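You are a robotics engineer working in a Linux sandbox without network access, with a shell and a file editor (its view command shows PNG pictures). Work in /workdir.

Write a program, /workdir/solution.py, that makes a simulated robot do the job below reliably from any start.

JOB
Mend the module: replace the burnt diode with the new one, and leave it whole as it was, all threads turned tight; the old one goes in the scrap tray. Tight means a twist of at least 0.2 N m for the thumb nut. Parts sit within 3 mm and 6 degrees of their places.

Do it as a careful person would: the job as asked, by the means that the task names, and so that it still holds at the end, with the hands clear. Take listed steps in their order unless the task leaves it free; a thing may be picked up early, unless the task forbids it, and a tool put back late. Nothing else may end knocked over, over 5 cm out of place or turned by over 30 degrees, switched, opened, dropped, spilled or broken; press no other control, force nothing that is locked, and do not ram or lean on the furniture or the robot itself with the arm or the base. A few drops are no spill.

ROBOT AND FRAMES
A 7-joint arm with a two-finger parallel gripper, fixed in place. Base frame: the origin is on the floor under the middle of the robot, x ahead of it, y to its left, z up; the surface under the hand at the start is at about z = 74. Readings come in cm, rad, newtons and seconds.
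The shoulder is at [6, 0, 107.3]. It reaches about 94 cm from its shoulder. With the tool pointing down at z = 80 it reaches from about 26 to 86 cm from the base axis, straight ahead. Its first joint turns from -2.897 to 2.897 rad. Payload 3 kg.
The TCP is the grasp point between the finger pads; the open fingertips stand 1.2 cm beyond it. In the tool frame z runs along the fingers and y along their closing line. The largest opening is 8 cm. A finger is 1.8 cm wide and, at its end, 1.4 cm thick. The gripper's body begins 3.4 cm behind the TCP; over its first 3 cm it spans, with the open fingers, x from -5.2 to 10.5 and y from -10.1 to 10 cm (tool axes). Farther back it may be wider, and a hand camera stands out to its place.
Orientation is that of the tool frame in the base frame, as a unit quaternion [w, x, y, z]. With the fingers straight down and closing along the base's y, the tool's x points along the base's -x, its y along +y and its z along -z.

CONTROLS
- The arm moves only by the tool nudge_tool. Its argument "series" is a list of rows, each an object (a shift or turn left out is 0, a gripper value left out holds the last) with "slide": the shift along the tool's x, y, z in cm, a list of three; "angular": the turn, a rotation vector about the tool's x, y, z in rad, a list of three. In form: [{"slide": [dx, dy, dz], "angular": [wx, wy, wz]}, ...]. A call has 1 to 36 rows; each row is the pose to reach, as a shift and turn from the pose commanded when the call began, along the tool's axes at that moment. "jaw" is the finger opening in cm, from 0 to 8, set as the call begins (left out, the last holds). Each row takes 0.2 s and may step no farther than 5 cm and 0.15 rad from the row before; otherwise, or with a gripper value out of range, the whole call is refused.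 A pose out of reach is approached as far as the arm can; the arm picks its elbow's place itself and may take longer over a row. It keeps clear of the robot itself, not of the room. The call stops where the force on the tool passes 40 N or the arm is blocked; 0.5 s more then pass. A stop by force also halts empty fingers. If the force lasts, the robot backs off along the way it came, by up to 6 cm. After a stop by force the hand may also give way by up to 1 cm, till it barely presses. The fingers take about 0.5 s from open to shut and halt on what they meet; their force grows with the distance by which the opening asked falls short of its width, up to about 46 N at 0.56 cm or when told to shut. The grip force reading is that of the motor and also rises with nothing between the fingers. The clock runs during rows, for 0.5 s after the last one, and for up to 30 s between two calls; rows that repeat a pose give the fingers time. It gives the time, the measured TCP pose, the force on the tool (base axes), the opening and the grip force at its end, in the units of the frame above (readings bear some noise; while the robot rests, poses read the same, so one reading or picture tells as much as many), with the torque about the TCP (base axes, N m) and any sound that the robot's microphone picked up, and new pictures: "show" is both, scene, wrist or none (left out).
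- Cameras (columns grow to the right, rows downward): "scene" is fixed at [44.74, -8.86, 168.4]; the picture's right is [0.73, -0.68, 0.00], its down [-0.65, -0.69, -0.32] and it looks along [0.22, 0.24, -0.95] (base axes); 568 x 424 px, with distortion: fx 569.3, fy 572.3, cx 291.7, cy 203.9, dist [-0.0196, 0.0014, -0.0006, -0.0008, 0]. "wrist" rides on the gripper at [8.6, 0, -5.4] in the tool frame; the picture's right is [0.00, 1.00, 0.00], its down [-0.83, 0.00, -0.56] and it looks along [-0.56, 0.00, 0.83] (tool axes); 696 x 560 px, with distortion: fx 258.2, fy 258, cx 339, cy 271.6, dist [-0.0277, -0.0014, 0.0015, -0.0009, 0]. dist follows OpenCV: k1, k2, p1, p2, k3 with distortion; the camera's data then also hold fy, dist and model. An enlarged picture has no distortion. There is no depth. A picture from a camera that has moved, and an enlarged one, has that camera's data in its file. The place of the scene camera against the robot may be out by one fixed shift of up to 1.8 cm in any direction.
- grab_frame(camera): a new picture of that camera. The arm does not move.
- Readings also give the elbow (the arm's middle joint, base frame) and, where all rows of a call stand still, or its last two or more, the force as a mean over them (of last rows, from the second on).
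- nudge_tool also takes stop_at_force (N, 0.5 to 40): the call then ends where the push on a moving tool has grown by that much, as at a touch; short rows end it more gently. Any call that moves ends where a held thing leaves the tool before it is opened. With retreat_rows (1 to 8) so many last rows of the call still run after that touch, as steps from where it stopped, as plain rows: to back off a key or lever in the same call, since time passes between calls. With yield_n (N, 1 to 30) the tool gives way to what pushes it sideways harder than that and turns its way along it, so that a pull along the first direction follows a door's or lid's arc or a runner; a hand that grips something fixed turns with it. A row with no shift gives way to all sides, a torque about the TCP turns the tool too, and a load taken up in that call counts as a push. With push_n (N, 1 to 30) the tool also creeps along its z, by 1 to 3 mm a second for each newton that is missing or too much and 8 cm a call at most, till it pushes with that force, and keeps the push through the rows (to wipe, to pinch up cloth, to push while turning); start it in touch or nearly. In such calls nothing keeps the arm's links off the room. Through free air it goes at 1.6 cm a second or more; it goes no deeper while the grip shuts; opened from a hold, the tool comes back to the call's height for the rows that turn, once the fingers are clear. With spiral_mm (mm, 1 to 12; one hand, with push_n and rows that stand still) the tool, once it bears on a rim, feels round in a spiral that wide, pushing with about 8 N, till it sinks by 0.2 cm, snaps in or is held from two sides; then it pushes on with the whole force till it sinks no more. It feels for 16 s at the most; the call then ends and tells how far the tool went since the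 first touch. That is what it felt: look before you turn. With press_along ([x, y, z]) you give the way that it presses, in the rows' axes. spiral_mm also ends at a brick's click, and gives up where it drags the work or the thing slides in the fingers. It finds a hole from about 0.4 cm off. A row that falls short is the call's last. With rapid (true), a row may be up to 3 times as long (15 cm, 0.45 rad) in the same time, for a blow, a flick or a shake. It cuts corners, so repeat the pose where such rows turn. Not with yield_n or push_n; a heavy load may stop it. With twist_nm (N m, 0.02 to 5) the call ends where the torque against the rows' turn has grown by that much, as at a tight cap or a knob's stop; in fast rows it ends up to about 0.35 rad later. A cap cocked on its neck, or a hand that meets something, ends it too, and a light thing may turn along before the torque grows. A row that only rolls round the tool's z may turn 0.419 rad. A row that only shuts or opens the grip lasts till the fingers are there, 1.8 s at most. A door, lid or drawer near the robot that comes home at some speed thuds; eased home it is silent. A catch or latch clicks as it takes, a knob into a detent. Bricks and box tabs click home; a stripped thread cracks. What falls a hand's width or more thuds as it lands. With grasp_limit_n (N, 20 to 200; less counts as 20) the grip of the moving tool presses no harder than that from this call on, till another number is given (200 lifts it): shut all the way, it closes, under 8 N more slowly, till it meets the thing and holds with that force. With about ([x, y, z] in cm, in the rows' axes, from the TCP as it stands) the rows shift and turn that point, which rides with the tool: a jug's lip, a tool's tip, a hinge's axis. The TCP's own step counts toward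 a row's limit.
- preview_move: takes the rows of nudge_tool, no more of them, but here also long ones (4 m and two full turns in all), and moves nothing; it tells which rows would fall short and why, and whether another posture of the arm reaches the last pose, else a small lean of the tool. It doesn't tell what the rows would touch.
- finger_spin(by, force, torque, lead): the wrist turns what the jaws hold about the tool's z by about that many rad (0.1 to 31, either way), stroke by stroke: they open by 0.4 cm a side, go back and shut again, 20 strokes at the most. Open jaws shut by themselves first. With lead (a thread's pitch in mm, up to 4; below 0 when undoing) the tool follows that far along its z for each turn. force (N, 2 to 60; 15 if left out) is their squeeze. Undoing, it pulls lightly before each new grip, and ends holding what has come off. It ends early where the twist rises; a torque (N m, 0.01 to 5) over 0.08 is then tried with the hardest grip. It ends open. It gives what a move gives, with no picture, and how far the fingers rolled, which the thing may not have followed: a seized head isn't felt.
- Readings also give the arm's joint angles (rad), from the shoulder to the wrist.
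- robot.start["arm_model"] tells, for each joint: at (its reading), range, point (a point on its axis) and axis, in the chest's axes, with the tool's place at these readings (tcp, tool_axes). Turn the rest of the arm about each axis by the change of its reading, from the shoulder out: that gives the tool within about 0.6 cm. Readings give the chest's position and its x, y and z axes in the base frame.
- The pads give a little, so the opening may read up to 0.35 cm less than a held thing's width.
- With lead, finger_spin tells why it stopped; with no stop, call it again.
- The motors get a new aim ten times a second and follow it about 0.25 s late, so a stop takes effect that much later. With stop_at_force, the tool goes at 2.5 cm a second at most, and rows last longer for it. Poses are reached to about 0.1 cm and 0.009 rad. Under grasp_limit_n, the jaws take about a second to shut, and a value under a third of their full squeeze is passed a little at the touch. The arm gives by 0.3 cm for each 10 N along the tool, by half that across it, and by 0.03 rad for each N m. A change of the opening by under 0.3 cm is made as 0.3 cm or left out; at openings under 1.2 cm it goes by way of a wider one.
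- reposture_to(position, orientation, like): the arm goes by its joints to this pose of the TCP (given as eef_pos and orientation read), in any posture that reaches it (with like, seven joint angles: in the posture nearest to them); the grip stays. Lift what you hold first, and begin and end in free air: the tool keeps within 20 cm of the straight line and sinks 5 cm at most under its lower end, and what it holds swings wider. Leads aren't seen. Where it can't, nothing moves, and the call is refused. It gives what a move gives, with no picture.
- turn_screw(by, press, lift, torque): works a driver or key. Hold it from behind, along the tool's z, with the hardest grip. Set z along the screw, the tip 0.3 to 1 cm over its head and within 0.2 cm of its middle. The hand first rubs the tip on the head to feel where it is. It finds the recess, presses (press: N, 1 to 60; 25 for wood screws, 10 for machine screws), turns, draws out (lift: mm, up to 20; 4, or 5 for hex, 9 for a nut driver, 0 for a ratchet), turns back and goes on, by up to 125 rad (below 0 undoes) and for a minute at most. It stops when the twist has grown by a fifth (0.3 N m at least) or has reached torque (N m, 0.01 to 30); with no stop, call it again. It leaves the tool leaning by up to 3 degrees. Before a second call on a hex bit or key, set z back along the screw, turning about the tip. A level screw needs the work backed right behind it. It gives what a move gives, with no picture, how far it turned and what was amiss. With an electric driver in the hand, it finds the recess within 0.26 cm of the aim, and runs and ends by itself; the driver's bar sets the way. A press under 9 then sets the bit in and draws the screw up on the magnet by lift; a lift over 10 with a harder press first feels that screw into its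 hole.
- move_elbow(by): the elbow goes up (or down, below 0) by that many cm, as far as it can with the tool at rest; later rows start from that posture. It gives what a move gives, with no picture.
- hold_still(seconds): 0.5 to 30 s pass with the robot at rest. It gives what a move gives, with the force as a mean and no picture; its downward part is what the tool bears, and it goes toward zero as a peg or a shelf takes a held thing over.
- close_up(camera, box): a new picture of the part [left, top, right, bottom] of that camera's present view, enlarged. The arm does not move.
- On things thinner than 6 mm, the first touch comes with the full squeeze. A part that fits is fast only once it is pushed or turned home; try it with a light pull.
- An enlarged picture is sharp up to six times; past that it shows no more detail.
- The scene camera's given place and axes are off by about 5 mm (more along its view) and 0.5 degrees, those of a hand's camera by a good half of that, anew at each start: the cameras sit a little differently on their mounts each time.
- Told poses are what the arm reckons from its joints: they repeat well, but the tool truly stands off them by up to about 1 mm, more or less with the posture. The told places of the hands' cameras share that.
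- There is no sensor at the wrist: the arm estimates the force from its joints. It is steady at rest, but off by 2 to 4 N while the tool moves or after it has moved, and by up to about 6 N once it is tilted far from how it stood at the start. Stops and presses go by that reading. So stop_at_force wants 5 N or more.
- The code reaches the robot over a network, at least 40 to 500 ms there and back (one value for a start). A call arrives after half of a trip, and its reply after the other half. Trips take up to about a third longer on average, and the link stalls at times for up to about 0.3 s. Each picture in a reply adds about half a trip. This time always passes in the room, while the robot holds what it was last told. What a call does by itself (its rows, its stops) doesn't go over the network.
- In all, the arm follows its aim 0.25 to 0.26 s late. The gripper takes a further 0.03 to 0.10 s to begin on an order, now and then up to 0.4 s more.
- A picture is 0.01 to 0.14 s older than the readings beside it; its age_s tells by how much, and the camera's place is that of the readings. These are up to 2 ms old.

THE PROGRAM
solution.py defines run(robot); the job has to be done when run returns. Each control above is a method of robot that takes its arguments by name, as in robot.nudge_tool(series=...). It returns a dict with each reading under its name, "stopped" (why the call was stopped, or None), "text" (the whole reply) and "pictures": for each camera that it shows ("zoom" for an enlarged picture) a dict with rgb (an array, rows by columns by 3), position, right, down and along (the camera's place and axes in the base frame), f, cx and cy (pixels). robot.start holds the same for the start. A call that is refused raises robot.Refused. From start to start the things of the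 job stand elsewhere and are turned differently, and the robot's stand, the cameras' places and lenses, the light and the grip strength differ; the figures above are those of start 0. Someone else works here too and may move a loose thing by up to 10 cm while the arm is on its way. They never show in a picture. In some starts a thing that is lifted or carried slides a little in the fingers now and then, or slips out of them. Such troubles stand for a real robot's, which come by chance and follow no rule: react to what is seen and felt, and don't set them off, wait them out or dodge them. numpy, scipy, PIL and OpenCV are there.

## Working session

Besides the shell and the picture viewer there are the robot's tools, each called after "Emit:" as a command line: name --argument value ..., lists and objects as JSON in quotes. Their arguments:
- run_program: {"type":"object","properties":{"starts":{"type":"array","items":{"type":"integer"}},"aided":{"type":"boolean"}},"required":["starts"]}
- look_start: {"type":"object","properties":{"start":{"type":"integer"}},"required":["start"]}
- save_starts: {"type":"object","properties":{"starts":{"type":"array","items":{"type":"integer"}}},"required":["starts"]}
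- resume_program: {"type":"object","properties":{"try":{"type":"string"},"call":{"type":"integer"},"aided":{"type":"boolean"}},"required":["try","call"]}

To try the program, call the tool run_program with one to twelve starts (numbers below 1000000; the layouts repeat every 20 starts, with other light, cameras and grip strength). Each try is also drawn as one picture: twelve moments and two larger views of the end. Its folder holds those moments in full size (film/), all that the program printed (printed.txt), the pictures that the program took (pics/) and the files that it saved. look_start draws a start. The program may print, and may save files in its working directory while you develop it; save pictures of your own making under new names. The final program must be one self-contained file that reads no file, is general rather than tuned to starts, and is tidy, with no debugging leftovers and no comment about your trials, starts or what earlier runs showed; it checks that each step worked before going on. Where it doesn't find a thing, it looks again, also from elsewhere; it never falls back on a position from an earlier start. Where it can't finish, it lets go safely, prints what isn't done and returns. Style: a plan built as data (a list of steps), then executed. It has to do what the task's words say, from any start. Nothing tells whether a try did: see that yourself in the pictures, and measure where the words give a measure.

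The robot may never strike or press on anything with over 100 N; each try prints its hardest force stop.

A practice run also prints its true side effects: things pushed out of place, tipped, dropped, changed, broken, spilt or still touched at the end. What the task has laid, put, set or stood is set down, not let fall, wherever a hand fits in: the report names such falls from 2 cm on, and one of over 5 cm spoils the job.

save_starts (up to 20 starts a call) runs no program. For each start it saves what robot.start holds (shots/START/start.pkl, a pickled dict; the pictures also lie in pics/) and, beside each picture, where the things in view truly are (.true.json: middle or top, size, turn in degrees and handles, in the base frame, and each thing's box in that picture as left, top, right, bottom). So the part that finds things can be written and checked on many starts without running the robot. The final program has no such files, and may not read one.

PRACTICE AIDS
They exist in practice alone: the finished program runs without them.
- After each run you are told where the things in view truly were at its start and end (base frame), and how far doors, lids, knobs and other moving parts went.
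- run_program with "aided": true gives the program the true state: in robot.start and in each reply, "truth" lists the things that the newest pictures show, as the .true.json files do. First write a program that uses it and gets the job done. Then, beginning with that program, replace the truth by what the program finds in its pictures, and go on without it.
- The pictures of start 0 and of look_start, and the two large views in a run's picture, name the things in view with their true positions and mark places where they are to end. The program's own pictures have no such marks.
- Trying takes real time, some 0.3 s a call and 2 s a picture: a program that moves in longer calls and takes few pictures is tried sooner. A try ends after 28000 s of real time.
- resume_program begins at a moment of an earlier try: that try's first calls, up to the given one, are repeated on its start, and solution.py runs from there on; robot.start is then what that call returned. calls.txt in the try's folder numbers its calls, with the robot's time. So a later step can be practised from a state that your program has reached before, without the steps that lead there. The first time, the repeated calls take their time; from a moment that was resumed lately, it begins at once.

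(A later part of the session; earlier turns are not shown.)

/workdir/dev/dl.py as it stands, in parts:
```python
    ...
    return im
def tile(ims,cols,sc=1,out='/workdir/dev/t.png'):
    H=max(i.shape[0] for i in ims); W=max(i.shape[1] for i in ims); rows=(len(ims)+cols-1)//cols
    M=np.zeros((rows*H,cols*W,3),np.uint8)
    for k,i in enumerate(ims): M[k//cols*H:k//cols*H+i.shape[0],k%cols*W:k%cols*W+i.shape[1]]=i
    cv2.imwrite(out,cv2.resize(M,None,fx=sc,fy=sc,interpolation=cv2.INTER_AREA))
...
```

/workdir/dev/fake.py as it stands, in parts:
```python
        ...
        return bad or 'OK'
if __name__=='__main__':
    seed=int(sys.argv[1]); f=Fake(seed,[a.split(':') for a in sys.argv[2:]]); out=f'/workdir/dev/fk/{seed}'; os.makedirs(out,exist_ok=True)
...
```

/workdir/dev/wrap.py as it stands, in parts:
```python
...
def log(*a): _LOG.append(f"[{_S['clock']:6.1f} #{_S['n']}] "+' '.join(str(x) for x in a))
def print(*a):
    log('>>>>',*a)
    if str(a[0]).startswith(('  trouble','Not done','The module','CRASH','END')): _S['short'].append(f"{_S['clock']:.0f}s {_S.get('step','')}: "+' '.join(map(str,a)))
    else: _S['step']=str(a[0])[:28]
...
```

```bash
cd /workdir; tail -12 runs/009_start0/printed.txt | cut -c1-400; sed -n '/screw the second/,/screw the first/p' runs/009_start1/log.txt | cut -c1-235 | sed 's/nudge_ _send<//' | head -120
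```

```text
629s screw the second thumb nut o:   trouble: the second nut missed its stud
928s screw the first thumb nut on: The module is mended.
932s screw the first thumb nut on: END cpu 19s
[ 507.8 #259] >>>> screw the second thumb nut on tight
[ 511.8 #260]      follow<travel 15 {'jaw': 8.0} [33.21 59.49 85.94] F [0.7, 1.3, 1.8] w 7.97 0.1 q7 -0.929
[ 511.8 #261] fit inspect<screw_on<attempt pic [55] share 0.77 change [-0.    0.01  0.    0.    0.   -0.  ] 0.1s
[ 511.8 #261]   put module inspect<screw_on<attempt  [ 33.25  59.47  74.     0.     0.   -43.48] err [0.05 0.07 0.05] yaw -0.5 tilt 0
[ 514.5 #262]      follow<travel 8 {'jaw': 5.92} [38.87 50.03 80.16] F [1.1, 2.3, 0.2] w 5.96 0.1 q7 -0.569
[ 514.5 #263] fit check<pick<bring pic [56] share 0.64 change [-0.02  0.14  0.    0.    0.    0.  ] 0.0s
[ 514.5 #263]   put second nut check<pick<bring  [  38.89   50.17   74.6    -0.     -0.   -163.12] err [-0.01  0.07  0.05] yaw 160.9 tilt 0
[ 515.9 #264]      follow<travel 2 {'jaw': 3.92} [38.88 50.19 80.15] F [1.8, 1.9, 1.2] w 3.96 0.1 q7 -0.569
[ 519.5 #265]      follow<feel_down 15 {'stop_at_force': 6.0} [38.88 50.12 76.23] F [1.6, 0.7, 1.8] w 3.96 0.0 q7 -0.539
[ 520.7 #266]      follow<settle 2 {} [38.89 50.12 76.24] F [1.6, 0.8, 1.7] w 3.96 0.0 q7 -0.539
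[ 521.7 #267]      follow<settle 2 {} [38.82 50.21 76.05] F [1.5, 1.2, -0.1] w 3.96 0.0 q7 -0.536
[ 522.8 #268]      follow<settle 2 {} [38.99 50.15 76.17] F [1.8, 3.1, -0.3] w 3.96 0.1 q7 -0.555
[ 524.1 #269]      set_jaw<grip 2 {'jaw': 0} [38.99 50.15 76.15] F [2.0, 3.1, -0.4] w 2.51 36.4 q7 -0.555
[ 524.1 #269]   put second nut grip<pick<bring hand [  38.99   50.15   74.6    -0.23    0.23 -162.75] err [ 0.09  0.05 -0.05] yaw 162.2 tilt 0
[ 525.9 #270]      follow<move 6 {} [38.99 50.16 78.22] F [0.5, 1.4, -1.0] w 2.51 35.9 q7 -0.569
[ 528.8 #271]      follow<travel 11 {} [36.84 56.02 83.48] F [0.5, 1.1, -1.0] w 2.51 36.4 q7 -0.99
[ 528.8 #272] fit check_in_hand<hover<bring pic [57] share 0.70 change [-0.02 -0.02 -0.03  0.   -0.62  0.  ] 0.0s
[ 528.8 #272] fit check_in_hand<hover<bring pic [57] share 0.69 change [-0.02 -0.03 -0.03  0.   -0.6   0.  ] 0.0s
[ 528.8 #272] fit check_in_hand<hover<bring pic [57] share 0.69 change [-0.01 -0.03 -0.04  0.   -0.56 -0.  ] 0.0s
[ 528.8 #272]   put second nut check_in_hand<hover<bring hand [  36.83   56.05   81.96   -0.41    0.62 -133.79] err [-0.06  0.05  0.01] yaw 162.2 tilt 0
[ 528.8 #273] fit confirm_module<screw_on<attempt pic [58] share 0.71 change [-0.03  0.    0.    0.    0.    0.25] 0.1s
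[ 533.1 #274]      follow<travel 15 {} [36.94 56.04 83.4 ] F [-0.5, 1.8, -1.1] w 2.51 36.3 q7 -2.409
[ 533.1 #275] fit check_in_hand<screw_on<attempt pic [59] share 0.60 change [ 0.04 -0.02  0.04 -0.   -0.33  0.  ] 0.0s
[ 533.1 #275] fit check_in_hand<screw_on<attempt pic [59] share 0.70 change [ 0.06 -0.05  0.02 -0.   -0.18  0.  ] 0.0s
[ 533.1 #275] fit check_in_hand<screw_on<attempt pic [59] share 0.68 change [ 0.1  -0.06 -0.   -0.    0.03  0.  ] 0.0s
[ 533.1 #275]   put second nut check_in_hand<screw_on<attempt hand [ 36.92  56.12  81.86  -0.26   0.14 -44.1 ] err [-0.08  0.03  0.01] yaw 161.9 tilt 1
[ 534.4 #276]      follow<settle 2 {} [36.94 56.04 83.39] F [0.0, 1.4, -1.6] w 2.51 35.7 q7 -2.417
[ 535.5 #277]      follow<settle 2 {} [36.85 55.86 83.44] F [0.2, 1.9, -1.0] w 2.51 36.0 q7 -2.409
[ 536.5 #278]      follow<settle 2 {} [36.87 55.93 83.42] F [0.4, 1.0, -0.2] w 2.51 36.3 q7 -2.41
[ 539.3 #279]      follow<feel_down 14 {'stop_at_force': 6.0} [36.88 55.99 81.83] F [0.0, 1.0, 1.7] w 2.51 36.0 q7 -2.4 stopped in row 10: the force on the tool changed by as much as was asked; the commanded pose now lies 
[ 540.8 #280]      follow<feel_down 7 {'stop_at_force': 6.0} [36.88 55.98 81.83] F [0.9, 0.8, 1.7] w 2.51 35.7 q7 -2.4 stopped in row 4: the force on the tool changed by as much as was asked; the commanded pose now lies on
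[ 540.8 #280] >>>>   trouble: the second nut missed its stud
[ 542.7 #281]      follow<move 6 {} [36.88 55.93 83.86] F [0.6, -0.3, -1.0] w 2.51 36.0 q7 -2.414
[ 542.7 #282] fit check_in_hand<recover<attempt pic [60] share 0.63 change [ 0.03 -0.    0.04  0.    0.1  -0.  ] 0.0s
[ 542.7 #282] fit check_in_hand<recover<attempt pic [60] share 0.64 change [ 0.05 -0.    0.02  0.    0.25 -0.  ] 0.0s
[ 542.7 #282] fit check_in_hand<recover<attempt pic [60] share 0.63 change [ 0.06 -0.    0.02  0.    0.28 -0.  ] 0.0s
[ 542.7 #282]   put second nut check_in_hand<recover<attempt hand [ 36.89  56.04  82.28   0.25  -0.15 -43.69] err [-0.02 -0.06 -0.07] yaw 162.3 tilt 1
[ 547.6 #283]      follow<travel 19 {} [38.71 50.05 80.23] F [-0.5, 0.1, -0.2] w 2.51 36.0 q7 -0.572
[ 550.5 #284]      follow<feel_down 17 {'stop_at_force': 6.0} [38.67 50.12 76.15] F [0.1, 0.3, 1.0] w 2.51 35.9 q7 -0.538 stopped in row 11: the force on the tool changed by as much as was asked; the commanded pose now lie
[ 550.5 #284]   put second nut recover<attempt<carry_out  [  38.76   50.06   74.57   -0.26   -0.29 -163.33] err [ 0.16  0.06 -0.08] yaw 161.7 tilt 1
[ 551.8 #285]      set_jaw<let_go 2 {'jaw': 3.92} [38.72 50.04 76.15] F [0.9, 0.6, 1.5] w 3.91 0.1 q7 -0.539
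[ 553.8 #286]      follow<move 7 {} [38.71 50.1  80.15] F [1.2, 0.5, 0.5] w 3.91 0.0 q7 -0.569
[ 556.1 #287]      follow<travel 8 {'jaw': 8.0} [33.29 59.4  86.02] F [-0.7, 0.4, 0.2] w 7.99 0.0 q7 -0.941
[ 556.1 #288] fit inspect<screw_on<attempt pic [61] share 0.75 change [-0.   -0.    0.    0.    0.    0.03] 0.1s
[ 556.1 #288]   put module inspect<screw_on<attempt  [ 33.24  59.46  74.     0.     0.   -43.45] err [0.04 0.06 0.05] yaw -0.5 tilt 0
[ 560.6 #289]      follow<travel 17 {'jaw': 8.0} [38.8  49.97 91.99] F [-0.4, 2.0, 0.0] w 7.99 0.1 q7 0.595
[ 560.6 #291]    colours _recognise<find<locate [63] 0.71 [ 38.8   50.08  74.6    0.     0.   -39.44]
[ 560.6 #291] fit _recognise<find<locate pic [63] share 0.84 change [-0.11 -0.04  0.    0.    0.   -0.25] 0.0s
[ 560.6 #291]    colours _recognise<find<locate [63] 0.86 [38.04 50.48 75.92 81.87 44.31 44.31]
[ 560.6 #291] fit _recognise<find<locate pic [63] share 0.22 change [ -0.45   0.29   0.    -0.    -0.   -14.86] 0.0s
[ 564.1 #293]      follow<travel 9 {'jaw': 8.0} [38.8  49.99 84.32] F [-0.8, 1.1, 1.0] w 7.99 0.0 q7 0.728
[ 567.8 #295]      follow<travel 14 {'jaw': 8.0} [38.77 49.98 84.4 ] F [0.2, 1.5, 0.1] w 7.99 0.1 q7 -0.609
[ 567.8 #296]    colours _recognise<_identify<find [65, 66] 0.75 [ 38.68  50.02  74.6    0.     0.   -10.76]
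[ 567.8 #296] fit _recognise<_identify<find pic [65, 66] share 0.71 change [-0.    0.01  0.    0.    0.   -5.17] 0.1s
[ 567.8 #296]    colours _recognise<_identify<find [65, 66] 0.79 [  38.72   49.06   75.92   11.89 -121.4  -121.4 ]
[ 567.8 #296] fit _recognise<_identify<find pic [65, 66] share 0.20 change [ 0.03 -0.07  0.   -0.   -0.    5.41] 0.0s
[ 567.8 #296]   put second nut _identify<find<locate  [  38.68   50.02   74.6    -0.     -0.   -165.93] err [0.08 0.02 0.05] yaw 159.1 tilt 0
[ 570.4 #297]      follow<travel 7 {'jaw': 5.92} [38.68 49.96 80.14] F [1.6, 1.1, 1.3] w 5.89 0.0 q7 -0.504
[ 570.4 #298] fit check<pick<bring pic [67] share 0.64 change [-0.01  0.01  0.    0.    0.   -0.  ] 0.0s
[ 570.4 #298]   put second nut check<pick<bring  [  38.67   50.04   74.6    -0.     -0.   -165.93] err [0.07 0.04 0.05] yaw 159.1 tilt 0
[ 572.0 #299]      follow<travel 2 {'jaw': 3.92} [38.69 49.96 80.15] F [1.6, 1.1, 1.2] w 3.89 0.1 q7 -0.506
[ 575.6 #300]      follow<feel_down 15 {'stop_at_force': 6.0} [38.68 50.   76.17] F [0.0, 1.4, -0.4] w 3.89 0.1 q7 -0.475
[ 576.6 #301]      follow<settle 2 {} [38.69 50.   76.19] F [0.0, 1.4, -0.4] w 3.89 0.0 q7 -0.475
[ 577.9 #302]      set_jaw<grip 2 {'jaw': 0} [38.68 50.   76.19] F [-0.1, 1.4, -0.3] w 2.52 35.9 q7 -0.475
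[ 577.9 #302]   put second nut grip<pick<bring hand [  38.69   50.     74.64    0.47   -0.   -165.71] err [0.08 0.   0.09] yaw 159.3 tilt 0
[ 579.8 #303]      follow<move 6 {} [38.75 49.95 78.12] F [1.7, 0.8, -1.0] w 2.52 36.2 q7 -0.489
[ 582.8 #304]      follow<travel 12 {} [36.9  56.   83.49] F [0.2, 1.1, -1.3] w 2.52 36.0 q7 -0.986
[ 582.8 #305] fit check_in_hand<hover<bring pic [68] share 0.69 change [-0.   -0.02  0.02 -0.   -0.48  0.  ] 0.0s
[ 582.8 #305] fit check_in_hand<hover<bring pic [68] share 0.67 change [-0.01 -0.04  0.02 -0.   -0.54  0.  ] 0.0s
[ 582.8 #305] fit check_in_hand<hover<bring pic [68] share 0.68 change [-0.   -0.04  0.02 -0.   -0.52  0.  ] 0.0s
[ 582.8 #305]   put second nut check_in_hand<hover<bring hand [  36.91   56.02   81.92   -0.34    0.45 -133.18] err [0.01 0.02 0.07] yaw 159.8 tilt 0
[ 582.8 #306] fit confirm_module<screw_on<attempt pic [69] share 0.75 change [-0.01 -0.01  0.    0.    0.    0.28] 0.1s
[ 587.1 #307]      follow<travel 15 {} [36.91 55.96 83.48] F [-0.3, 2.2, 0.1] w 2.52 35.8 q7 -2.41
[ 587.1 #308] fit check_in_hand<screw_on<attempt pic [70] share 0.69 change [ 0.03 -0.02  0.04  0.   -0.04 -0.  ] 0.0s
[ 587.1 #308] fit check_in_hand<screw_on<attempt pic [70] share 0.68 change [ 0.07 -0.04  0.01  0.    0.09 -0.  ] 0.0s
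[ 587.1 #308] fit check_in_hand<screw_on<attempt pic [70] share 0.67 change [ 0.1  -0.04 -0.    0.    0.21 -0.  ] 0.0s
[ 587.1 #308]   put second nut check_in_hand<screw_on<attempt hand [ 36.89  56.01  81.87  -0.24   0.28 -43.59] err [-0.01  0.01  0.02] yaw 159.4 tilt 0
[ 588.5 #309]      follow<settle 2 {} [36.91 55.96 83.48] F [-0.3, 2.2, 0.1] w 2.52 35.8 q7 -2.41
[ 591.3 #310]      follow<feel_down 14 {'stop_at_force': 6.0} [36.88 55.88 81.55] F [0.2, 0.7, 0.0] w 2.52 36.1 q7 -2.391 stopped in row 11: the force on the tool changed by as much as was asked; the commanded pose now lie
[ 596.2 #311]      follow<start_thread 21 {} [36.94 56.02 81.52] F [1.9, -2.9, 1.8] w 2.52 35.9 q7 0.194
[ 599.0 #312]      follow<start_thread 11 {} [37.   56.12 81.5 ] F [-2.6, -2.4, 3.5] w 2.52 36.2 q7 1.52
[ 600.9 #313]      set_jaw<start_thread 2 {'jaw': 3.92} [37.   56.11 81.5 ] F [0.1, 1.7, 0.2] w 3.92 0.0 q7 1.522
[ 602.0 #314]      follow<settle 2 {} [36.9  56.05 81.52] F [2.5, 0.9, -0.2] w 3.92 0.1 q7 1.524
[ 605.2 #315]      stroke<run_down 13 {'jaw': 3.92} [36.89 56.07 81.48] F [0.7, 1.0, 0.9] w 3.92 0.1 q7 -2.602
[ 606.3 #316]      follow<settle 2 {} [36.87 56.08 81.48] F [0.5, 2.0, 0.8] w 3.92 0.0 q7 -2.594
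[ 609.7 #317]      stroke<run_down 13 {'jaw': 2.3} [36.95 56.05 81.41] F [-0.3, 0.9, -0.1] w 2.6 12.9 q7 1.52
[ 613.2 #318]      stroke<run_down 13 {'jaw': 3.92} [36.93 56.02 81.37] F [0.9, 2.3, -0.6] w 3.91 0.0 q7 -2.599
[ 614.2 #319]      follow<settle 2 {} [36.92 56.05 81.37] F [1.0, 2.2, 0.1] w 3.91 0.1 q7 -2.594
[ 615.3 #320]      follow<settle 2 {} [36.87 56.   81.48] F [1.3, 2.3, 0.4] w 3.91 0.3 q7 -2.592
[ 616.3 #321]      follow<settle 2 {} [36.79 56.07 81.38] F [1.6, 2.1, 0.6] w 3.91 0.1 q7 -2.59
[ 619.8 #322]      stroke<run_down 13 {'jaw': 2.3} [36.88 56.05 81.33] F [0.4, -0.4, 0.3] w 2.65 17.6 q7 1.518
[ 623.2 #323]      stroke<run_down 13 {'jaw': 3.92} [36.83 56.08 81.35] F [0.2, 0.4, 0.1] w 3.95 0.1 q7 -2.581
[ 624.2 #324]      follow<settle 2 {} [37.   56.05 81.34] F [-0.8, 0.7, -0.5] w 3.95 0.0 q7 -2.576
[ 625.3 #325]      follow<settle 2 {} [36.8  55.99 81.35] F [1.3, 1.9, 0.4] w 3.95 0.0 q7 -2.588
[ 626.4 #326]      follow<settle 2 {} [36.91 56.02 81.32] F [-1.3, 1.0, 0.7] w 3.95 0.2 q7 -2.578
[ 629.9 #327]      stroke<run_down 13 {'jaw': 2.3} [36.89 56.05 81.28] F [0.8, 0.4, 0.5] w 2.6 13.2 q7 1.534
[ 633.5 #328]      stroke<run_down 13 {'jaw': 3.92} [36.86 56.01 81.25] F [-0.6, 1.1, 0.1] w 3.91 0.0 q7 -2.587
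[ 634.5 #329]      follow<settle 2 {} [36.86 56.02 81.26] F [-0.5, 1.1, 0.2] w 3.91 0.1 q7 -2.585
[ 638.0 #330]      stroke<run_down 13 {'jaw': 2.3} [36.9  56.05 81.19] F [0.5, 0.8, 0.1] w 2.55 12.6 q7 1.531
[ 641.5 #331]      stroke<run_down 13 {'jaw': 3.92} [36.86 56.06 81.21] F [0.6, 1.4, -1.1] w 3.95 0.0 q7 -2.583
[ 642.5 #332]      follow<settle 2 {} [36.88 56.05 81.19] F [0.6, 0.9, -0.5] w 3.95 0.0 q7 -2.578
[ 646.0 #333]      stroke<run_down 13 {'jaw': 2.3} [36.9  56.05 81.13] F [-0.1, 2.2, -0.7] w 2.63 13.6 q7 1.536
[ 649.4 #334]      stroke<run_down 13 {'jaw': 3.92} [36.86 56.05 81.11] F [-0.3, 1.0, 0.2] w 3.93 0.0 q7 -2.59
[ 650.5 #335]      follow<settle 2 {} [36.89 56.02 81.11] F [0.3, 1.0, 0.4] w 3.93 0.1 q7 -2.583
[ 653.9 #336]      stroke<run_down 13 {'jaw': 2.3} [36.91 56.04 81.05] F [-0.3, 0.3, 0.6] w 2.65 14.6 q7 1.541
[ 657.4 #337]      stroke<run_down 13 {'jaw': 3.92} [36.88 56.03 81.02] F [1.3, 0.5, 0.5] w 3.95 0.0 q7 -2.59
[ 658.5 #338]      follow<settle 2 {} [36.89 56.03 81.02] F [0.3, 0.8, 0.3] w 3.95 0.1 q7 -2.583
[ 661.9 #339]      stroke<run_down 13 {'jaw': 2.3} [36.92 56.02 80.96] F [-1.1, 1.6, 1.9] w 2.56 11.1 q7 1.541
[ 665.4 #340]      stroke<run_down 13 {'jaw': 3.92} [36.92 55.98 80.95] F [-0.5, -0.1, 0.2] w 3.96 0.0 q7 -2.587
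[ 666.4 #341]      follow<settle 2 {} [36.91 56.01 80.96] F [1.9, 0.5, -0.9] w 3.96 0.1 q7 -2.578
[ 683.1 #342]      finger spin_fingers<run_down<screw_on 0 {'by': 12, 'force': 50, 'lead': 1.0, 'torque': 0.4} [36.93 56.   80.95] F [0.8, 1.5, 0.4] w 4.02 0.0 q7 -1.367 fingers rolled: 1.902 strokes: 3 stopped: the twist at the wrist 
[ 684.1 #343]      set_jaw<let_go 2 {'jaw': 3.92} [36.93 56.   80.95] F [0.8, 1.6, 0.4] w 4.02 0.0 q7 -1.367
[ 686.1 #344]      follow<move 7 {} [36.89 55.98 84.92] F [0.3, 1.3, -0.3] w 4.02 0.0 q7 -1.395
[ 688.2 #345]      follow<travel 7 {'jaw': 8.0} [33.13 59.49 86.03] F [0.6, 1.3, -0.1] w 7.99 0.0 q7 -0.929
[ 688.2 #346] fit inspect<inspect_twice<verify pic [71] share 0.73 change [0.03 0.09 0.   0.   0.   0.16] 0.1s
[ 688.2 #346]   put module inspect<inspect_twice<verify  [ 33.27  59.55  74.     0.     0.   -43.29] err [0.07 0.15 0.05] yaw -0.3 tilt 0
[ 692.2 #347]      follow<travel 15 {'jaw': 8.0} [33.23 59.61 86.01] F [2.6, 1.1, 0.4] w 7.99 0.1 q7 0.489
[ 692.2 #348] fit verify<screw_on<attempt pic [71, 72] share 0.80 change [ 0.02 -0.03 -0.    0.58 -0.21 -0.  ] 0.1s
[ 692.2 #348] >>>> screw the first thumb nut on tight
```

```bash
cd /workdir && cat > dev/show.sh <<'E'
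#!/bin/bash
# show.sh folder from to n
sed -n "/$2/,/$3/p" runs/$1/log.txt | sed 's/nudge_ _send<//; s/follow<//; s/<attempt//; s/the force on the tool changed by as much as was asked.*/touch/; s/  */ /g' | cut -c1-${5:-200} | awk '/fit check_in_hand/{c++; if(c%3!=1 && SH=="") next} {print}' SH=$SH | head -${4:-80}
E
chmod +x dev/show.sh; dev/show.sh 009_start6 "plug in the new" "trouble" 75
```

```text
[ 400.0 #186] >>>> plug in the new diode
[ 404.2 #187] travel 12 {'jaw': 8.0} [42.63 57.1 85.91] F [2.4, 0.7, -0.5] w 8.0 0.0 q7 -1.054
[ 404.2 #188] fit inspect<over_seat<fit pic [41] share 0.81 change [-0.07 -0.05 0. 0. 0. -0.01] 0.1s
[ 404.2 #188] put module inspect<over_seat<fit [ 42.69 57.09 74. 0. 0. -46.48] err [-0.11 -0.11 0.05] yaw 0.5 tilt 0
[ 409.6 #189] travel 19 {'jaw': 5.1} [24.02 80.12 80.53] F [0.0, 1.1, -0.5] w 5.09 0.1 q7 -2.595
[ 409.6 #190] fit check<pick<bring pic [42] share 0.99 change [-0.05 -0.06 0. 0. 0. 0.19] 0.0s
[ 409.6 #190] put new diode check<pick<bring [ 24.11 80.28 74. 0. 0. 156.91] err [-0.09 -0.12 0.05] yaw -0.1 tilt 0
[ 411.2 #191] travel 2 {'jaw': 3.1} [23.98 80.05 80.54] F [-0.1, 1.3, -0.7] w 3.1 0.0 q7 -2.59
[ 414.9 #192] feel_down 15 {'stop_at_force': 6.0} [23.96 80.05 76.55] F [0.1, 0.1, 0.2] w 3.1 0.1 q7 -2.601
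[ 416.0 #193] settle 2 {} [23.96 80.06 76.56] F [0.2, 0.1, 0.2] w 3.1 0.0 q7 -2.601
[ 417.1 #194] settle 2 {} [23.96 80.05 76.55] F [0.0, 0.2, 0.2] w 3.1 0.0 q7 -2.609
[ 418.2 #195] settle 2 {} [24.11 80.07 76.55] F [-0.3, 0.1, 0.5] w 3.1 0.0 q7 -2.613
[ 419.5 #196] set_jaw<grip 2 {'jaw': 0} [24.1 80.08 76.64] F [-0.2, 0.5, 0.5] w 1.73 44.0 q7 -2.613
[ 419.5 #196] put new diode grip<pick<bring hand [ 24.18 80.28 74.07 0.07 -0.12 157.13] err [-0.12 -0.13 0.02] yaw -0.9 tilt 0
[ 421.5 #197] move 6 {} [24.07 80.11 78.6 ] F [0.8, 1.7, -0.7] w 1.73 44.6 q7 -2.609
[ 427.5 #198] travel 25 {} [33.69 67.08 80.11] F [1.6, 0.7, -1.6] w 1.7 44.7 q7 -0.18
[ 429.0 #199] travel 4 {} [34.42 66.07 80.28] F [1.1, 0.8, -0.4] w 1.7 43.6 q7 0.024
[ 429.0 #200] fit check_in_hand<hover<set_down pic [43] share 0.97 change [-0.02 0.01 0.13 0. 2.37 -0.06] 0.0s
[ 429.0 #200] put new diode check_in_hand<hover<set_down hand [ 34.34 65.77 77.58 -2.71 0.09 -16.24] err [-0.05 0.03 -0.17] yaw -0.2 tilt 1
[ 430.7 #201] settle 2 {} [34.45 65.99 80.27] F [0.7, 1.9, -0.7] w 1.7 44.0 q7 0.04
[ 431.8 #202] settle 2 {} [34.51 66.02 80.19] F [1.0, 1.5, -0.9] w 1.7 44.1 q7 0.031
[ 435.5 #203] feel_down 16 {'stop_at_force': 6.0} [34.53 66.06 77.22] F [1.2, 1.0, 0.2] w 1.7 44.1 q7 0.031 stopped in row 15: touch
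[ 435.5 #203] put new diode release<set_down<bring [ 34.43 65.79 74.6 0. 0. -16.48] err [-0.07 -0.01 -0.05] yaw -0.5 tilt 2
[ 436.8 #204] set_jaw<let_go 2 {'jaw': 3.1} [34.53 66.06 77.22] F [1.2, 1.0, -0.6] w 3.1 0.1 q7 0.031
[ 438.9 #205] move 7 {} [34.47 66.03 81.2 ] F [3.1, 0.2, -0.5] w 3.1 0.1 q7 0.03
[ 442.9 #206] travel 16 {'jaw': 5.1} [34.41 65.77 81.18] F [1.5, 0.2, -1.0] w 5.12 0.1 q7 -1.37
[ 442.9 #207] fit check<pick<bring pic [44] share 0.28 change [ 0.12 -0.65 0. 0. 0. -4.06] 0.0s
[ 447.7 #208] travel 19 {'jaw': 8.0} [34.39 65.78 92. ] F [1.6, 0.7, -2.0] w 8.0 0.0 q7 0.614
[ 447.7 #210] colours _recognise<find<pick [46] 0.99 [33.46 63.84 74.6 0. 0. 71.95]
[ 447.7 #210] fit _recognise<find<pick pic [46] share 0.54 change [-0.13 -0.35 0. 0. 0. 1.76] 0.0s
[ 447.7 #210] colours _recognise<find<pick [46] 0.99 [ 34.34 65.38 75.2 89.43 -11.87 -11.87]
[ 447.7 #210] fit _recognise<find<pick pic [46] share 0.76 change [-0.02 -0.03 0. 0. 0. -0.34] 0.0s
[ 447.7 #210] colours _recognise<find<pick [46] 0.99 [ 33.4 61.91 75.2 -89.43 11.87 -11.87]
[ 447.7 #210] fit _recognise<find<pick pic [46] share 0.72 change [-0.02 -0.03 0. -0. 0. -0.51] 0.0s
[ 447.7 #210] colours _recognise<find<pick [46] 0.97 [ 33.96 65.41 75.5 80.5 61.28 -80.5 ]
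[ 447.7 #210] fit _recognise<find<pick pic [46] share 0.55 change [-0.02 -0.08 0. -0. -0. -0.37] 0.0s
[ 447.7 #210] colours _recognise<find<pick [46] 0.82 [ 35.73 63.58 75.5 -32.9 -85.57 -32.9 ]
[ 447.7 #210] fit _recognise<find<pick pic [46] share 0.12 change [ 0.38 0.39 0. -0. 0. 13.28] 0.0s
[ 447.7 #210] colours _recognise<find<pick [46] 0.98 [ 33.54 63.07 77.3 107.6 -144.3 -0. ]
[ 447.7 #210] fit _recognise<find<pick pic [46] share 0.46 change [-0.13 0.5 0. -0. 0. 0.07] 0.0s
[ 447.7 #211] colours _recognise<find<pick [47] 0.61 [ 30.76 65.59 76.9 -86.87 -55.93 -86.87]
[ 447.7 #211] fit _recognise<find<pick pic [47] share 0.12 change [ -0.12 0.16 0. 0. -0. -21.98] 0.0s
[ 452.7 #213] travel 9 {'jaw': 8.0} [33.77 63.6 84.17] F [0.6, -0.3, -1.2] w 8.0 0.1 q7 0.731
[ 456.6 #215] travel 14 {'jaw': 8.0} [33.81 63.67 84.21] F [1.9, 0.8, -1.7] w 8.0 0.0 q7 -0.628
[ 456.6 #216] colours _recognise<_identify<find [49, 50] 0.62 [ 33.28 62.66 74.6 -0. -0. -105.27]
[ 456.6 #216] fit _recognise<_identify<find pic [49, 50] share 0.28 change [-0.35 0.41 0. 0. 0. 3.4 ] 0.1s
[ 456.6 #216] colours _recognise<_identify<find [49, 50] 1.00 [ 34.44 65.37 75.2 89.38 -12.39 -12.39]
[ 456.6 #216] fit _recognise<_identify<find pic [49, 50] share 0.73 change [-0.1 0.01 0. 0. 0. 0. ] 0.1s
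[ 456.6 #216] colours _recognise<_identify<find [49, 50] 1.00 [ 33.46 61.9 75.2 -89.38 12.39 -12.39]
[ 456.6 #216] fit _recognise<_identify<find pic [49, 50] share 0.70 change [-0.1 0.01 0. -0. 0. -0.11] 0.1s
[ 456.6 #216] colours _recognise<_identify<find [49, 50] 0.79 [ 33.9 65.27 75.5 80.62 61.18 -80.62]
[ 456.6 #216] fit _recognise<_identify<find pic [49, 50] share 0.33 change [ 0.17 0.18 0. 0. 0. -1.69] 0.1s
[ 456.6 #216] colours _recognise<_identify<find [49, 50] 0.67 [ 32.38 65.43 75.5 119.27 -15.7 119.27]
[ 456.6 #216] fit _recognise<_identify<find pic [49, 50] share 0.18 change [ 0.1 -0. 0. -0. -0. -0.78] 0.1s
[ 456.6 #216] colours _recognise<_identify<find [49, 50] 0.87 [ 33.95 63.31 77.3 177.62 -29.16 -0. ]
[ 456.6 #216] fit _recognise<_identify<find pic [49, 50] share 0.33 change [-0.32 0.27 0. 0. 0. 4.59] 0.1s
[ 456.6 #216] put new diode _identify<find<pick [ 34.34 65.37 75.2 89.38 -12.39 -12.39] err [-0.03 -0.02 -0. ] yaw 0.2 tilt 90
[ 461.8 #217] travel 14 {'jaw': 5.1} [33.9 63.87 80.55] F [2.4, 1.2, -0.1] w 5.09 0.1 q7 0.028
[ 461.8 #218] fit check<pick<bring pic [51] share 0.91 change [-0.01 0.02 0. -0. -0. -0.19] 0.0s
[ 461.8 #218] put new diode check<pick<bring [ 34.34 65.39 75.2 89.36 -12.54 -12.54] err [-0.03 -0. -0. ] yaw 0.0 tilt 90
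[ 464.2 #219] travel 6 {'jaw': 3.1} [33.87 63.82 80.55] F [2.2, 0.5, 0.2] w 3.1 0.0 q7 0.035
[ 467.9 #220] feel_down 15 {'stop_at_force': 6.0} [33.86 63.81 76.57] F [2.9, 1.3, 0.9] w 3.1 0.1 q7 0.037
[ 469.0 #221] settle 2 {} [33.86 63.82 76.59] F [2.9, 1.3, 0.9] w 3.1 0.1 q7 0.037
[ 470.1 #222] settle 2 {} [33.92 63.9 76.49] F [2.4, 1.3, 0.5] w 3.1 0.1 q7 0.024
[ 471.2 #223] settle 2 {} [33.88 63.89 76.53] F [2.2, 0.8, 0.2] w 3.1 0.0 q7 0.033
[ 472.5 #224] set_jaw<grip 2 {'jaw': 0} [33.9 63.88 76.52] F [2.4, 0.7, 0.2] w 1.7 43.8 q7 0.04
[ 472.5 #224] put new diode grip<pick<bring hand [ 34.36 65.4 75.17 89.23 -13.22 -12.41] err [-0.02 0.01 -0.03] yaw -0.3 tilt 90
[ 474.4 #225] move 6 {} [33.87 63.84 78.56] F [2.2, 0.9, -0.4] w 1.7 43.3 q7 0.04
[ 477.2 #226] travel 9 {} [35.36 64.9 79.53] F [1.8, 0.3, -0.7] w 1.7 43.6 q7 -0.4
[ 477.2 #227] fit check_in_hand<hover<set_down pic [52] share 0.94 change [-0.06 0.02 -0.02 0. -1.15 0.18] 0.0s
[ 477.2 #227] put new diode check_in_hand<hover<set_down hand [34.97 66.5 78.22 90.65 10.27 10.69] err [-0.02 -0.01 -0.11] yaw -0.7 tilt 90
[ 478.8 #228] settle 2 {} [35.4 64.86 79.51] F [1.9, 0.0, -0.4] w 1.7 44.1 q7 -0.403
[ 479.9 #229] settle 2 {} [35.41 64.87 79.6 ] F [1.8, 0.4, -0.5] w 1.7 44.4 q7 -0.417
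[ 480.9 #230] settle 2 {} [35.48 64.94 79.59] F [1.7, 0.0, -0.3] w 1.7 44.1 q7 -0.405
[ 484.5 #231] feel_down 16 {'stop_at_force': 6.0} [35.5 64.87 76.49] F [2.6, -0.1, 0.5] w 1.7 44.3 q7 -0.414 stopped in row 14: touch
```

```bash
cd /workdir && cat > dev/tr.py <<'E'
import pickle,sys,numpy as np
np.set_printoptions(precision=2,suppress=True,linewidth=200)
run,name,a,b=sys.argv[1],sys.argv[2],int(sys.argv[3]),int(sys.argv[4])
C=pickle.load(open(f'/workdir/runs/{run}/calls.pkl','rb'))
for i in range(a,min(b+1,len(C))):
    n,kw,r=C[i]; ts=[t for t in r.get('truth',[]) if t['name']==name and 'centre' in t]
    if 'eef_pos' in r: p=np.array(r['eef_pos'])
    t=min(ts,key=lambda t:np.linalg.norm(t['centre']-p)) if ts else None
    print(i,n[:6],kw.get('jaw',''),p,r.get('grip_width'),r.get('wrist_force'),t and (t['centre'],t['yaw'],t['tilt']))
E
python dev/tr.py 009_start6 diode 194 208; for s in 4 8 12; do echo == $s; grep -n "put new diode\|trouble" runs/009_start$s/log.txt | sed 's/  */ /g' | cut -c1-170 | head -14; done
```

```text
194 nudge_  [23.96 80.05 76.55] 3.1 [0.0, 0.2, 0.2] ([24.2, 80.4, 75.3], 157.0, 0)
195 nudge_  [24.11 80.07 76.55] 3.1 [-0.3, 0.1, 0.5] ([24.2, 80.4, 75.3], 157.0, 0)
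196 nudge_ 0 [24.1  80.08 76.64] 1.73 [-0.2, 0.5, 0.5] ([24.3, 80.4, 75.4], 158.0, 0)
197 nudge_  [24.07 80.11 78.6 ] 1.73 [0.8, 1.7, -0.7] ([24.3, 80.4, 77.3], 158.0, 0)
198 nudge_  [33.69 67.08 80.11] 1.7 [1.6, 0.7, -1.6] ([33.7, 66.8, 78.9], -3.0, 4)
199 nudge_  [34.42 66.07 80.28] 1.7 [1.1, 0.8, -0.4] ([34.4, 65.7, 79.0], -16.0, 1)
200 close_  [34.42 66.07 80.28] None None ([34.4, 65.8, 79.1], -16.0, 1)
201 nudge_  [34.45 65.99 80.27] 1.7 [0.7, 1.9, -0.7] ([34.4, 65.7, 79.0], -16.0, 2)
202 nudge_  [34.51 66.02 80.19] 1.7 [1.0, 1.5, -0.9] ([34.5, 65.7, 78.9], -16.0, 2)
203 nudge_  [34.53 66.06 77.22] 1.7 [1.2, 1.0, 0.2] ([34.5, 65.8, 76.0], -16.0, 2)
204 nudge_ 3.1 [34.53 66.06 77.22] 3.1 [1.2, 1.0, -0.6] ([34.0, 64.1, 75.2], -16.0, 90)
205 nudge_  [34.47 66.03 81.2 ] 3.1 [3.1, 0.2, -0.5] ([34.0, 64.1, 75.2], -16.0, 90)
206 nudge_ 5.1 [34.41 65.77 81.18] 5.12 [1.5, 0.2, -1.0] ([34.0, 64.1, 75.2], -16.0, 90)
207 close_  [34.41 65.77 81.18] None None ([34.0, 64.1, 75.2], -16.0, 90)
208 nudge_ 8.0 [34.39 65.78 92.  ] 8.0 [1.6, 0.7, -2.0] ([34.0, 64.1, 75.2], -16.0, 90)
== 4
58:[ 50.3 #28] put new diode _identify<find<locate [ 20.75 83.51 74. -0. -0. -160.61] err [-0.05 0.01 0.05] yaw -0.6 tilt 0
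276:[ 521.2 #186] put new diode check<pick<bring [ 20.69 83.62 74. -0. -0. -160.29] err [-0.11 0.12 0.05] yaw -0.3 tilt 0
282:[ 531.7 #191] put new diode grip<pick<bring hand [ 20.68 83.63 73.98 -0.13 0.39 -160.47] err [-0.02 0.12 -0.07] yaw 0.5 tilt 0
288:[ 537.9 #194] put new diode check_in_hand<hover<set_down hand [ 34.09 68.94 77.64 0.29 -0.3 -105.13] err [-0.12 0.04 0.09] yaw 0.9 tilt 0
291:[ 543.7 #196] put new diode release<set_down<bring [ 34.08 68.98 74.6 -0. -0. -105. ] err [-0.12 0.08 -0.05] yaw 1.0 tilt 1
343:[ 569.2 #210] put new diode _identify<find<pick [ 33.17 69.25 75.2 61.42 -80.31 -80.31] err [-0.03 0.01 -0. ] yaw 0.8 tilt 90
346:[ 574.2 #212] put new diode check<pick<bring [ 33.13 69.28 75.2 61.25 -80.53 -80.53] err [-0.07 0.04 -0. ] yaw 0.5 tilt 90
353:[ 586.0 #218] put new diode grip<pick<bring hand [ 33.1 69.29 75.24 61.14 -80.87 -80.32] err [-0.1 0.06 0.03] yaw 0.4 tilt 90
359:[ 591.1 #221] put new diode check_in_hand<hover<set_down hand [ 29.95 64.58 78.25 42.87 -103.08 -99.28] err [-0.1 0.13 -0. ] yaw -0.0 tilt 90
363:[ 598.3 #224] put new diode release<set_down<bring [ 30.04 64.52 75.2 41.77 -100.84 -100.84] err [-0.11 0.08 -0. ] yaw -0.0 tilt 88
368:[ 604.2 #228] put new diode check<pick<bring [ 30.12 64.49 75.2 41.62 -100.97 -100.97] err [-0.03 0.05 -0. ] yaw -0.2 tilt 90
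373:[ 613.3 #232] put new diode grip<pick<bring hand [ 30.15 64.47 75.22 41.64 -101.29 -101.14] err [-0.1 0.03 0.02] yaw 0.5 tilt 89
379:[ 618.3 #235] put new diode check_in_hand<hover<set_down hand [ 29.23 64.1 78.22 15.95 -120.63 -118.19] err [-0.02 0.11 -0. ] yaw -0.0 tilt 89
383:[ 625.6 #238] put new diode release<set_down<bring [ 29.24 64.06 75.2 15.7 -119.28 -119.28] err [-0.11 0.06 -0. ] yaw -0.0 tilt 88
== 8
74:[ 45.6 #28] put new diode _identify<find<locate [ 37.51 68.64 74. 0. 0. 132.61] err [-0.09 -0.06 0.05] yaw -1.4 tilt 0
304:[ 447.0 #182] put new diode check<pick<bring [ 37.48 68.61 74. 0. 0. 133.25] err [-0.12 -0.09 0.05] yaw -0.7 tilt 0
310:[ 456.6 #187] put new diode grip<pick<bring hand [ 37.47 68.62 73.98 0.21 -0. 133.43] err [-0.12 -0.08 -0.07] yaw -0.6 tilt 0
316:[ 463.6 #190] put new diode check_in_hand<hover<set_down hand [ 27.73 60.3 77.59 0.56 -1.07 -112.63] err [-0.2 0.02 -0.06] yaw -0.6 tilt 0
321:[ 471.4 #194] put new diode release<set_down<bring [ 27.97 60.26 74.6 -0. -0. -112.52] err [-0.13 -0.04 -0.05] yaw -0.5 tilt 1
363:[ 493.1 #207] put new diode _identify<find<pick [ 28.81 59.89 75.2 -57.2 85.42 -85.42] err [-0.14 -0.02 -0. ] yaw -0.4 tilt 90
366:[ 501.7 #209] put new diode check<pick<bring [ 28.77 59.9 75.2 -57.44 85.15 -85.15] err [-0.18 -0.01 -0. ] yaw 0.0 tilt 90
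371:[ 510.9 #213] put new diode grip<pick<bring hand [ 28.77 59.9 75.19 -57.32 85.25 -85.23] err [-0.08 0.09 -0.01] yaw -0.1 tilt 90
377:[ 520.3 #216] put new diode check_in_hand<hover<set_down hand [ 25.31 56.09 78.21 -85.17 -28.73 28.65] err [-0.1 -0.03 0.04] yaw -0.2 tilt 90
380:[ 525.8 #218] put new diode release<set_down<bring [ 25.49 56.09 75.2 -86.49 -29.34 29.34] err [-0.03 -0.04 -0. ] yaw 0.5 tilt 92
385:[ 532.0 #222] put new diode check<pick<bring [ 25.42 56.1 75.2 -86.6 -28.86 28.86] err [-0.09 -0.02 -0. ] yaw -0.1 tilt 90
390:[ 540.3 #226] put new diode grip<pick<bring hand [ 25.42 56.09 75.24 -86.46 -28.9 28.97] err [ 0.01 -0.03 -0.06] yaw 1.0 tilt 90
396:[ 544.5 #229] put new diode check_in_hand<hover<set_down hand [ 24.1 55.3 78.21 -88.6 -29.75 28.64] err [-0.11 -0.02 -0.04] yaw 0.1 tilt 90
399:[ 550.0 #231] put new diode release<set_down<bring [ 24.3 55.18 75.2 -86.49 -29.34 29.34] err [-0.12 0.05 -0. ] yaw -0.5 tilt 88
== 12
46:[ 45.2 #27] put new diode _identify<find<locate [ 80.28 41.02 74. -0. -0. -144.73] err [-0.02 0.12 0.05] yaw -0.7 tilt 0
156:[ 313.8 #119] >>>> trouble: the arm was held up on its way
158:[ 315.9 #120] >>>> trouble: it slipped out of the fingers
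277:[ 442.1 #183] put new diode check<pick<bring [ 80.37 40.99 74. -0. -0. -143.85] err [0.07 0.09 0.05] yaw 0.2 tilt 0
284:[ 453.1 #189] put new diode grip<pick<bring hand [ 80.37 41. 73.97 -0.48 0.33 -143.88] err [ 0.08 0.09 -0.08] yaw 0.1 tilt 0
290:[ 460.8 #192] put new diode check_in_hand<hover<set_down hand [ 69.97 32.32 77.7 0.47 -0.34 -29.94] err [0.06 0.12 0.05] yaw 1.1 tilt 1
294:[ 467.6 #195] put new diode release<set_down<bring [ 69.75 32.35 74.6 0. 0. -30.64] err [-0.05 0.15 -0.05] yaw 1.4 tilt 1
336:[ 489.8 #208] put new diode _identify<find<pick [ 69.43 31.82 75.2 87.71 -23.71 -23.71] err [ 0.05 0.16 -0. ] yaw 0.7 tilt 90
339:[ 494.4 #210] put new diode check<pick<bring [ 69.47 31.81 75.2 87.61 -24.21 -24.21] err [ 0.08 0.16 -0. ] yaw 0.1 tilt 90
345:[ 504.3 #215] put new diode grip<pick<bring hand [ 69.46 31.79 75.24 87.81 -24.29 -24.42] err [0.06 0.13 0.03] yaw -0.1 tilt 90
351:[ 509.3 #218] put new diode check_in_hand<hover<set_down hand [ 71.28 28.79 78.08 78.72 -45.91 -48.22] err [ 0.1 0.13 -0.06] yaw 0.2 tilt 90
356:[ 517.2 #222] put new diode release<set_down<bring [ 71.26 28.74 75.2 80.73 -47.22 -47.22] err [ 0.09 0.18 -0.1 ] yaw 0.4 tilt 92
362:[ 528.3 #227] put new diode check<pick<bring [ 71.19 28.64 75.2 80.87 -46.86 -46.86] err [ 0.02 0.07 -0. ] yaw 0.8 tilt 90
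367:[ 536.8 #231] put new diode grip<pick<bring hand [ 71.24 28.66 75.18 80.73 -46.51 -47.04] err [ 0.17 0.08 -0.01] yaw -0.1 tilt 90
```

```bash
cd /workdir && for s in 0 1 2 3 5 9 10; do echo == $s; dev/show.sh 009_start$s "plug in the new" "put the heat sink back" 200 260 | grep -A12 "fit confirm_module" | grep -v "settle\|travel\|put module\|move" | sed "s/'press_along[^}]*//" | head -6; done; ls runs/009_start2/pics | head -40 | tr '\n' ' '
```

```text
== 0
[ 489.2 #204] fit confirm_module<over_seat<fit pic [46] share 0.81 change [ 0. -0.02 0. 0. 0. -0. ] 0.1s
[ 495.7 #207] feel_down 22 {'stop_at_force': 6.0} [62.68 9.94 78.49] F [-2.7, 1.3, 2.6] w 1.09 45.9 q7 -1.272 stopped in row 16: touch
[ 497.4 #208] feel_down 10 {'stop_at_force': 6.0} [62.65 9.92 78.28] F [-2.9, 0.6, 2.2] w 1.09 46.5 q7 -1.278 stopped in row 5: touch
[ 499.0 #209] feel_down 9 {'stop_at_force': 6.0} [62.65 9.92 78.3 ] F [-1.1, 0.9, 0.8] w 1.09 46.1 q7 -1.278 stopped in row 4: touch
[ 508.4 #210] nudge_ press_down<fit 10 {'push_n': 24, 'spiral_mm': 3, } [62.69 10.19 77.77] F [-1.5, 0.2, 1.4] w 1.09 46.0 q7 -1.267 heard: snap stopped in row 10: it sank and bea
[ 509.6 #211] set_jaw<let_go 2 {'jaw': 3.1} [62.69 10.2 77.67] F [-0.4, 0.0, 1.2] w 3.12 0.2 q7 -1.267
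== 1
[ 402.4 #196] fit confirm_module<over_seat<fit pic [40] share 0.87 change [ 0. -0.01 0. 0. 0. 0.02] 0.1s
[ 407.6 #198] feel_down 22 {'stop_at_force': 6.0} [33.22 59.38 78.49] F [-1.6, 0.4, 1.4] w 1.13 36.1 q7 -0.908 stopped in row 14: touch
[ 409.2 #199] feel_down 11 {'stop_at_force': 6.0} [33.27 59.36 78.39] F [-0.2, 1.6, 3.5] w 1.13 35.7 q7 -0.909 stopped in row 5: touch
[ 410.7 #200] feel_down 11 {'stop_at_force': 6.0} [33.26 59.35 78.4 ] F [0.5, 0.2, 3.6] w 1.13 35.6 q7 -0.904 stopped in row 4: touch
[ 414.6 #201] nudge_ press_down<fit 10 {'push_n': 24, 'spiral_mm': 3, } [33.23 59.37 77.68] F [0.8, 1.6, 2.4] w 1.13 35.8 q7 -0.892 heard: snap stopped in row 10: it sank and bears 
[ 415.8 #202] set_jaw<let_go 2 {'jaw': 3.1} [33.24 59.37 77.56] F [1.8, 2.0, 0.3] w 3.14 0.0 q7 -0.892
== 2
[ 439.5 #192] fit confirm_module<over_seat<fit pic [44] share 0.87 change [ 0.05 -0.01 0. 0. 0. 0.01] 0.1s
[ 448.6 #196] feel_down 22 {'stop_at_force': 6.0} [36.25 54.9 78.31] F [0.4, -1.9, -0.4] w 1.12 48.1 q7 -0.881 stopped in row 17: touch
[ 450.2 #197] feel_down 9 {'stop_at_force': 6.0} [36.29 54.87 78.44] F [0.2, -2.4, 1.5] w 1.12 48.5 q7 -0.883 stopped in row 4: touch
[ 453.9 #198] nudge_ press_down<fit 10 {'push_n': 24, 'spiral_mm': 3, } [36.27 54.87 77.71] F [0.4, -2.9, 3.1] w 1.12 48.2 q7 -0.874 heard: snap stopped in row 10: it sank and bea
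[ 455.7 #199] set_jaw<let_go 2 {'jaw': 3.1} [36.28 54.9 77.65] F [0.9, -2.0, -0.9] w 3.11 0.0 q7 -0.873
[ 460.0 #202] fit inspect<inspect_twice<verify pic [45] share 0.84 change [ 0. -0.01 0. 0. 0. 0. ] 0.1s
== 3
[ 398.7 #179] fit confirm_module<over_seat<fit pic [37] share 0.88 change [ 0.01 -0. 0. 0. 0. -0.03] 0.1s
[ 406.6 #183] feel_down 23 {'stop_at_force': 6.0} [38.73 43.28 78.39] F [-0.4, -0.2, 3.1] w 1.11 42.7 q7 -1.019 stopped in row 16: touch
[ 408.3 #184] feel_down 11 {'stop_at_force': 6.0} [38.82 43.26 78.39] F [-0.7, -0.3, 4.3] w 1.11 42.8 q7 -1.03 stopped in row 5: touch
[ 411.8 #185] nudge_ press_down<fit 10 {'push_n': 24, 'spiral_mm': 3, } [38.82 43.21 77.71] F [-1.0, 0.1, 2.3] w 1.11 43.2 q7 -1.026 heard: snap stopped in row 10: it sank and bear
[ 413.1 #186] set_jaw<let_go 2 {'jaw': 3.1} [38.82 43.21 77.71] F [-0.7, 0.0, 1.1] w 3.13 0.0 q7 -1.025
[ 417.1 #189] fit inspect<inspect_twice<verify pic [38] share 0.86 change [-0.02 0.01 0. 0. 0. 0.02] 0.1s
== 5
[ 467.4 #255] fit confirm_module<over_seat<fit pic [67] share 0.81 change [-0. 0.01 0. 0. 0. 0.07] 0.1s
[ 473.0 #258] feel_down 22 {'stop_at_force': 6.0} [37.9 57.73 78.58] F [-0.5, -1.3, 0.4] w 1.12 44.2 q7 -1.148 stopped in row 14: touch
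[ 474.7 #259] feel_down 11 {'stop_at_force': 6.0} [37.91 57.72 78.44] F [-0.3, -0.9, 1.8] w 1.12 44.1 q7 -1.148 stopped in row 6: touch
[ 476.1 #260] feel_down 10 {'stop_at_force': 6.0} [37.91 57.72 78.41] F [-0.8, 0.1, 2.2] w 1.12 43.6 q7 -1.148 stopped in row 4: touch
[ 479.5 #261] nudge_ press_down<fit 10 {'push_n': 24, 'spiral_mm': 3, } [37.87 57.74 77.7 ] F [0.7, 0.2, 1.8] w 1.12 44.3 q7 -1.14 heard: snap stopped in row 10: it sank and bears
[ 480.7 #262] set_jaw<let_go 2 {'jaw': 3.1} [37.88 57.74 77.59] F [0.8, 0.7, 1.3] w 3.13 0.1 q7 -1.14
== 9
[ 459.6 #204] fit confirm_module<over_seat<fit pic [46] share 0.82 change [ 0.02 -0.02 0. 0. 0. -0.03] 0.1s
[ 468.2 #208] feel_down 22 {'stop_at_force': 6.0} [41.7 47.58 78.67] F [-0.3, -0.3, 1.3] w 1.11 50.0 q7 -1.138 stopped in row 13: touch
[ 469.8 #209] feel_down 11 {'stop_at_force': 6.0} [41.63 47.65 78.61] F [-0.9, -1.2, 1.7] w 1.11 50.6 q7 -1.136 stopped in row 4: touch
[ 473.5 #210] nudge_ press_down<fit 10 {'push_n': 24, 'spiral_mm': 3, } [41.63 47.65 77.78] F [-1.3, -1.6, 2.3] w 1.11 49.9 q7 -1.117 heard: snap stopped in row 10: it sank and be
[ 475.0 #211] set_jaw<let_go 2 {'jaw': 3.1} [41.65 47.65 77.68] F [-1.0, -0.9, 0.5] w 3.1 0.1 q7 -1.117
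[ 479.3 #214] fit inspect<inspect_twice<verify pic [47] share 0.81 change [ 0.01 -0.02 0. 0. 0. 0.04] 0.1s
== 10
[ 524.0 #236] fit confirm_module<over_seat<fit pic [57] share 0.83 change [0.02 0.02 0. 0. 0. 0.13] 0.1s
[ 531.9 #239] feel_down 22 {'stop_at_force': 6.0} [68.43 17.88 78.57] F [0.3, 0.2, 1.6] w 1.12 46.0 q7 -1.18 stopped in row 14: touch
[ 533.7 #240] feel_down 11 {'stop_at_force': 6.0} [68.42 17.88 78.57] F [1.2, -0.1, 1.9] w 1.12 45.7 q7 -1.18 stopped in row 5: touch
[ 539.2 #241] nudge_ press_down<fit 10 {'push_n': 24, 'spiral_mm': 3, } [68.42 18.06 77.67] F [-0.1, -0.5, 1.4] w 1.12 45.2 q7 -1.176 heard: snap stopped in row 10: it sank and bea
[ 540.8 #242] set_jaw<let_go 2 {'jaw': 3.1} [68.51 18.11 77.58] F [1.5, 0.5, 0.9] w 3.12 0.1 q7 -1.176
[ 545.2 #245] fit inspect<inspect_twice<verify pic [58] share 0.87 change [-0. 0.03 0. 0. 0. 0. ] 0.1s
000_scene.json 000_scene.png 000_wrist.json 000_wrist.png 001_scene.json 001_scene.png 002_wrist.json 002_wrist.png 005_wrist.json 005_wrist.png 007_wrist.json 007_wrist.png 008_zoom.json 008_zoom.png 011_wrist.json 011_wrist.png 012_zoom.json 012_zoom.png 014_wrist.json 014_wrist.png 016_zoom.json 016_zoom.png 018_wrist.json 018_wrist.png 019_zoom.json 019_zoom.png 022_zoom.json 022_zoom.png 026_wrist.json 026_wrist.png 027_zoom.json 027_zoom.png 028_zoom.json 028_zoom.png 030_zoom.json 030_zoom.png 033_zoom.json 033_zoom.png 036_zoom.json 036_zoom.png 
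```

```bash
cd /workdir && cat > dev/pv.py <<'E'
"""pv.py run cols scale n n n : tile the numbered pictures of a run"""
import sys; sys.path.insert(0,'/workdir/dev')
from dl import *
def pics(run): return sorted(glob.glob(f'/workdir/runs/{run}/pics/*.png'))
if __name__=='__main__':
    ims=[]
    for a in sys.argv[4:]:
        run,n=(a.split(':') if ':' in a else (sys.argv[1],a)); f=pics(run)[int(n)]; im=cv2.imread(f); im=(255*(im/255)**0.75).astype(np.uint8)
        cv2.putText(im,f'{run[4:]}:{n}',(5,25),0,0.8,(0,0,255),2); ims.append(im)
    tile(ims,int(sys.argv[2]),float(sys.argv[3]))
E
python dev/pv.py 009_start2 3 0.7 14 15 16 17 18 19
```

```text
(no output)
```

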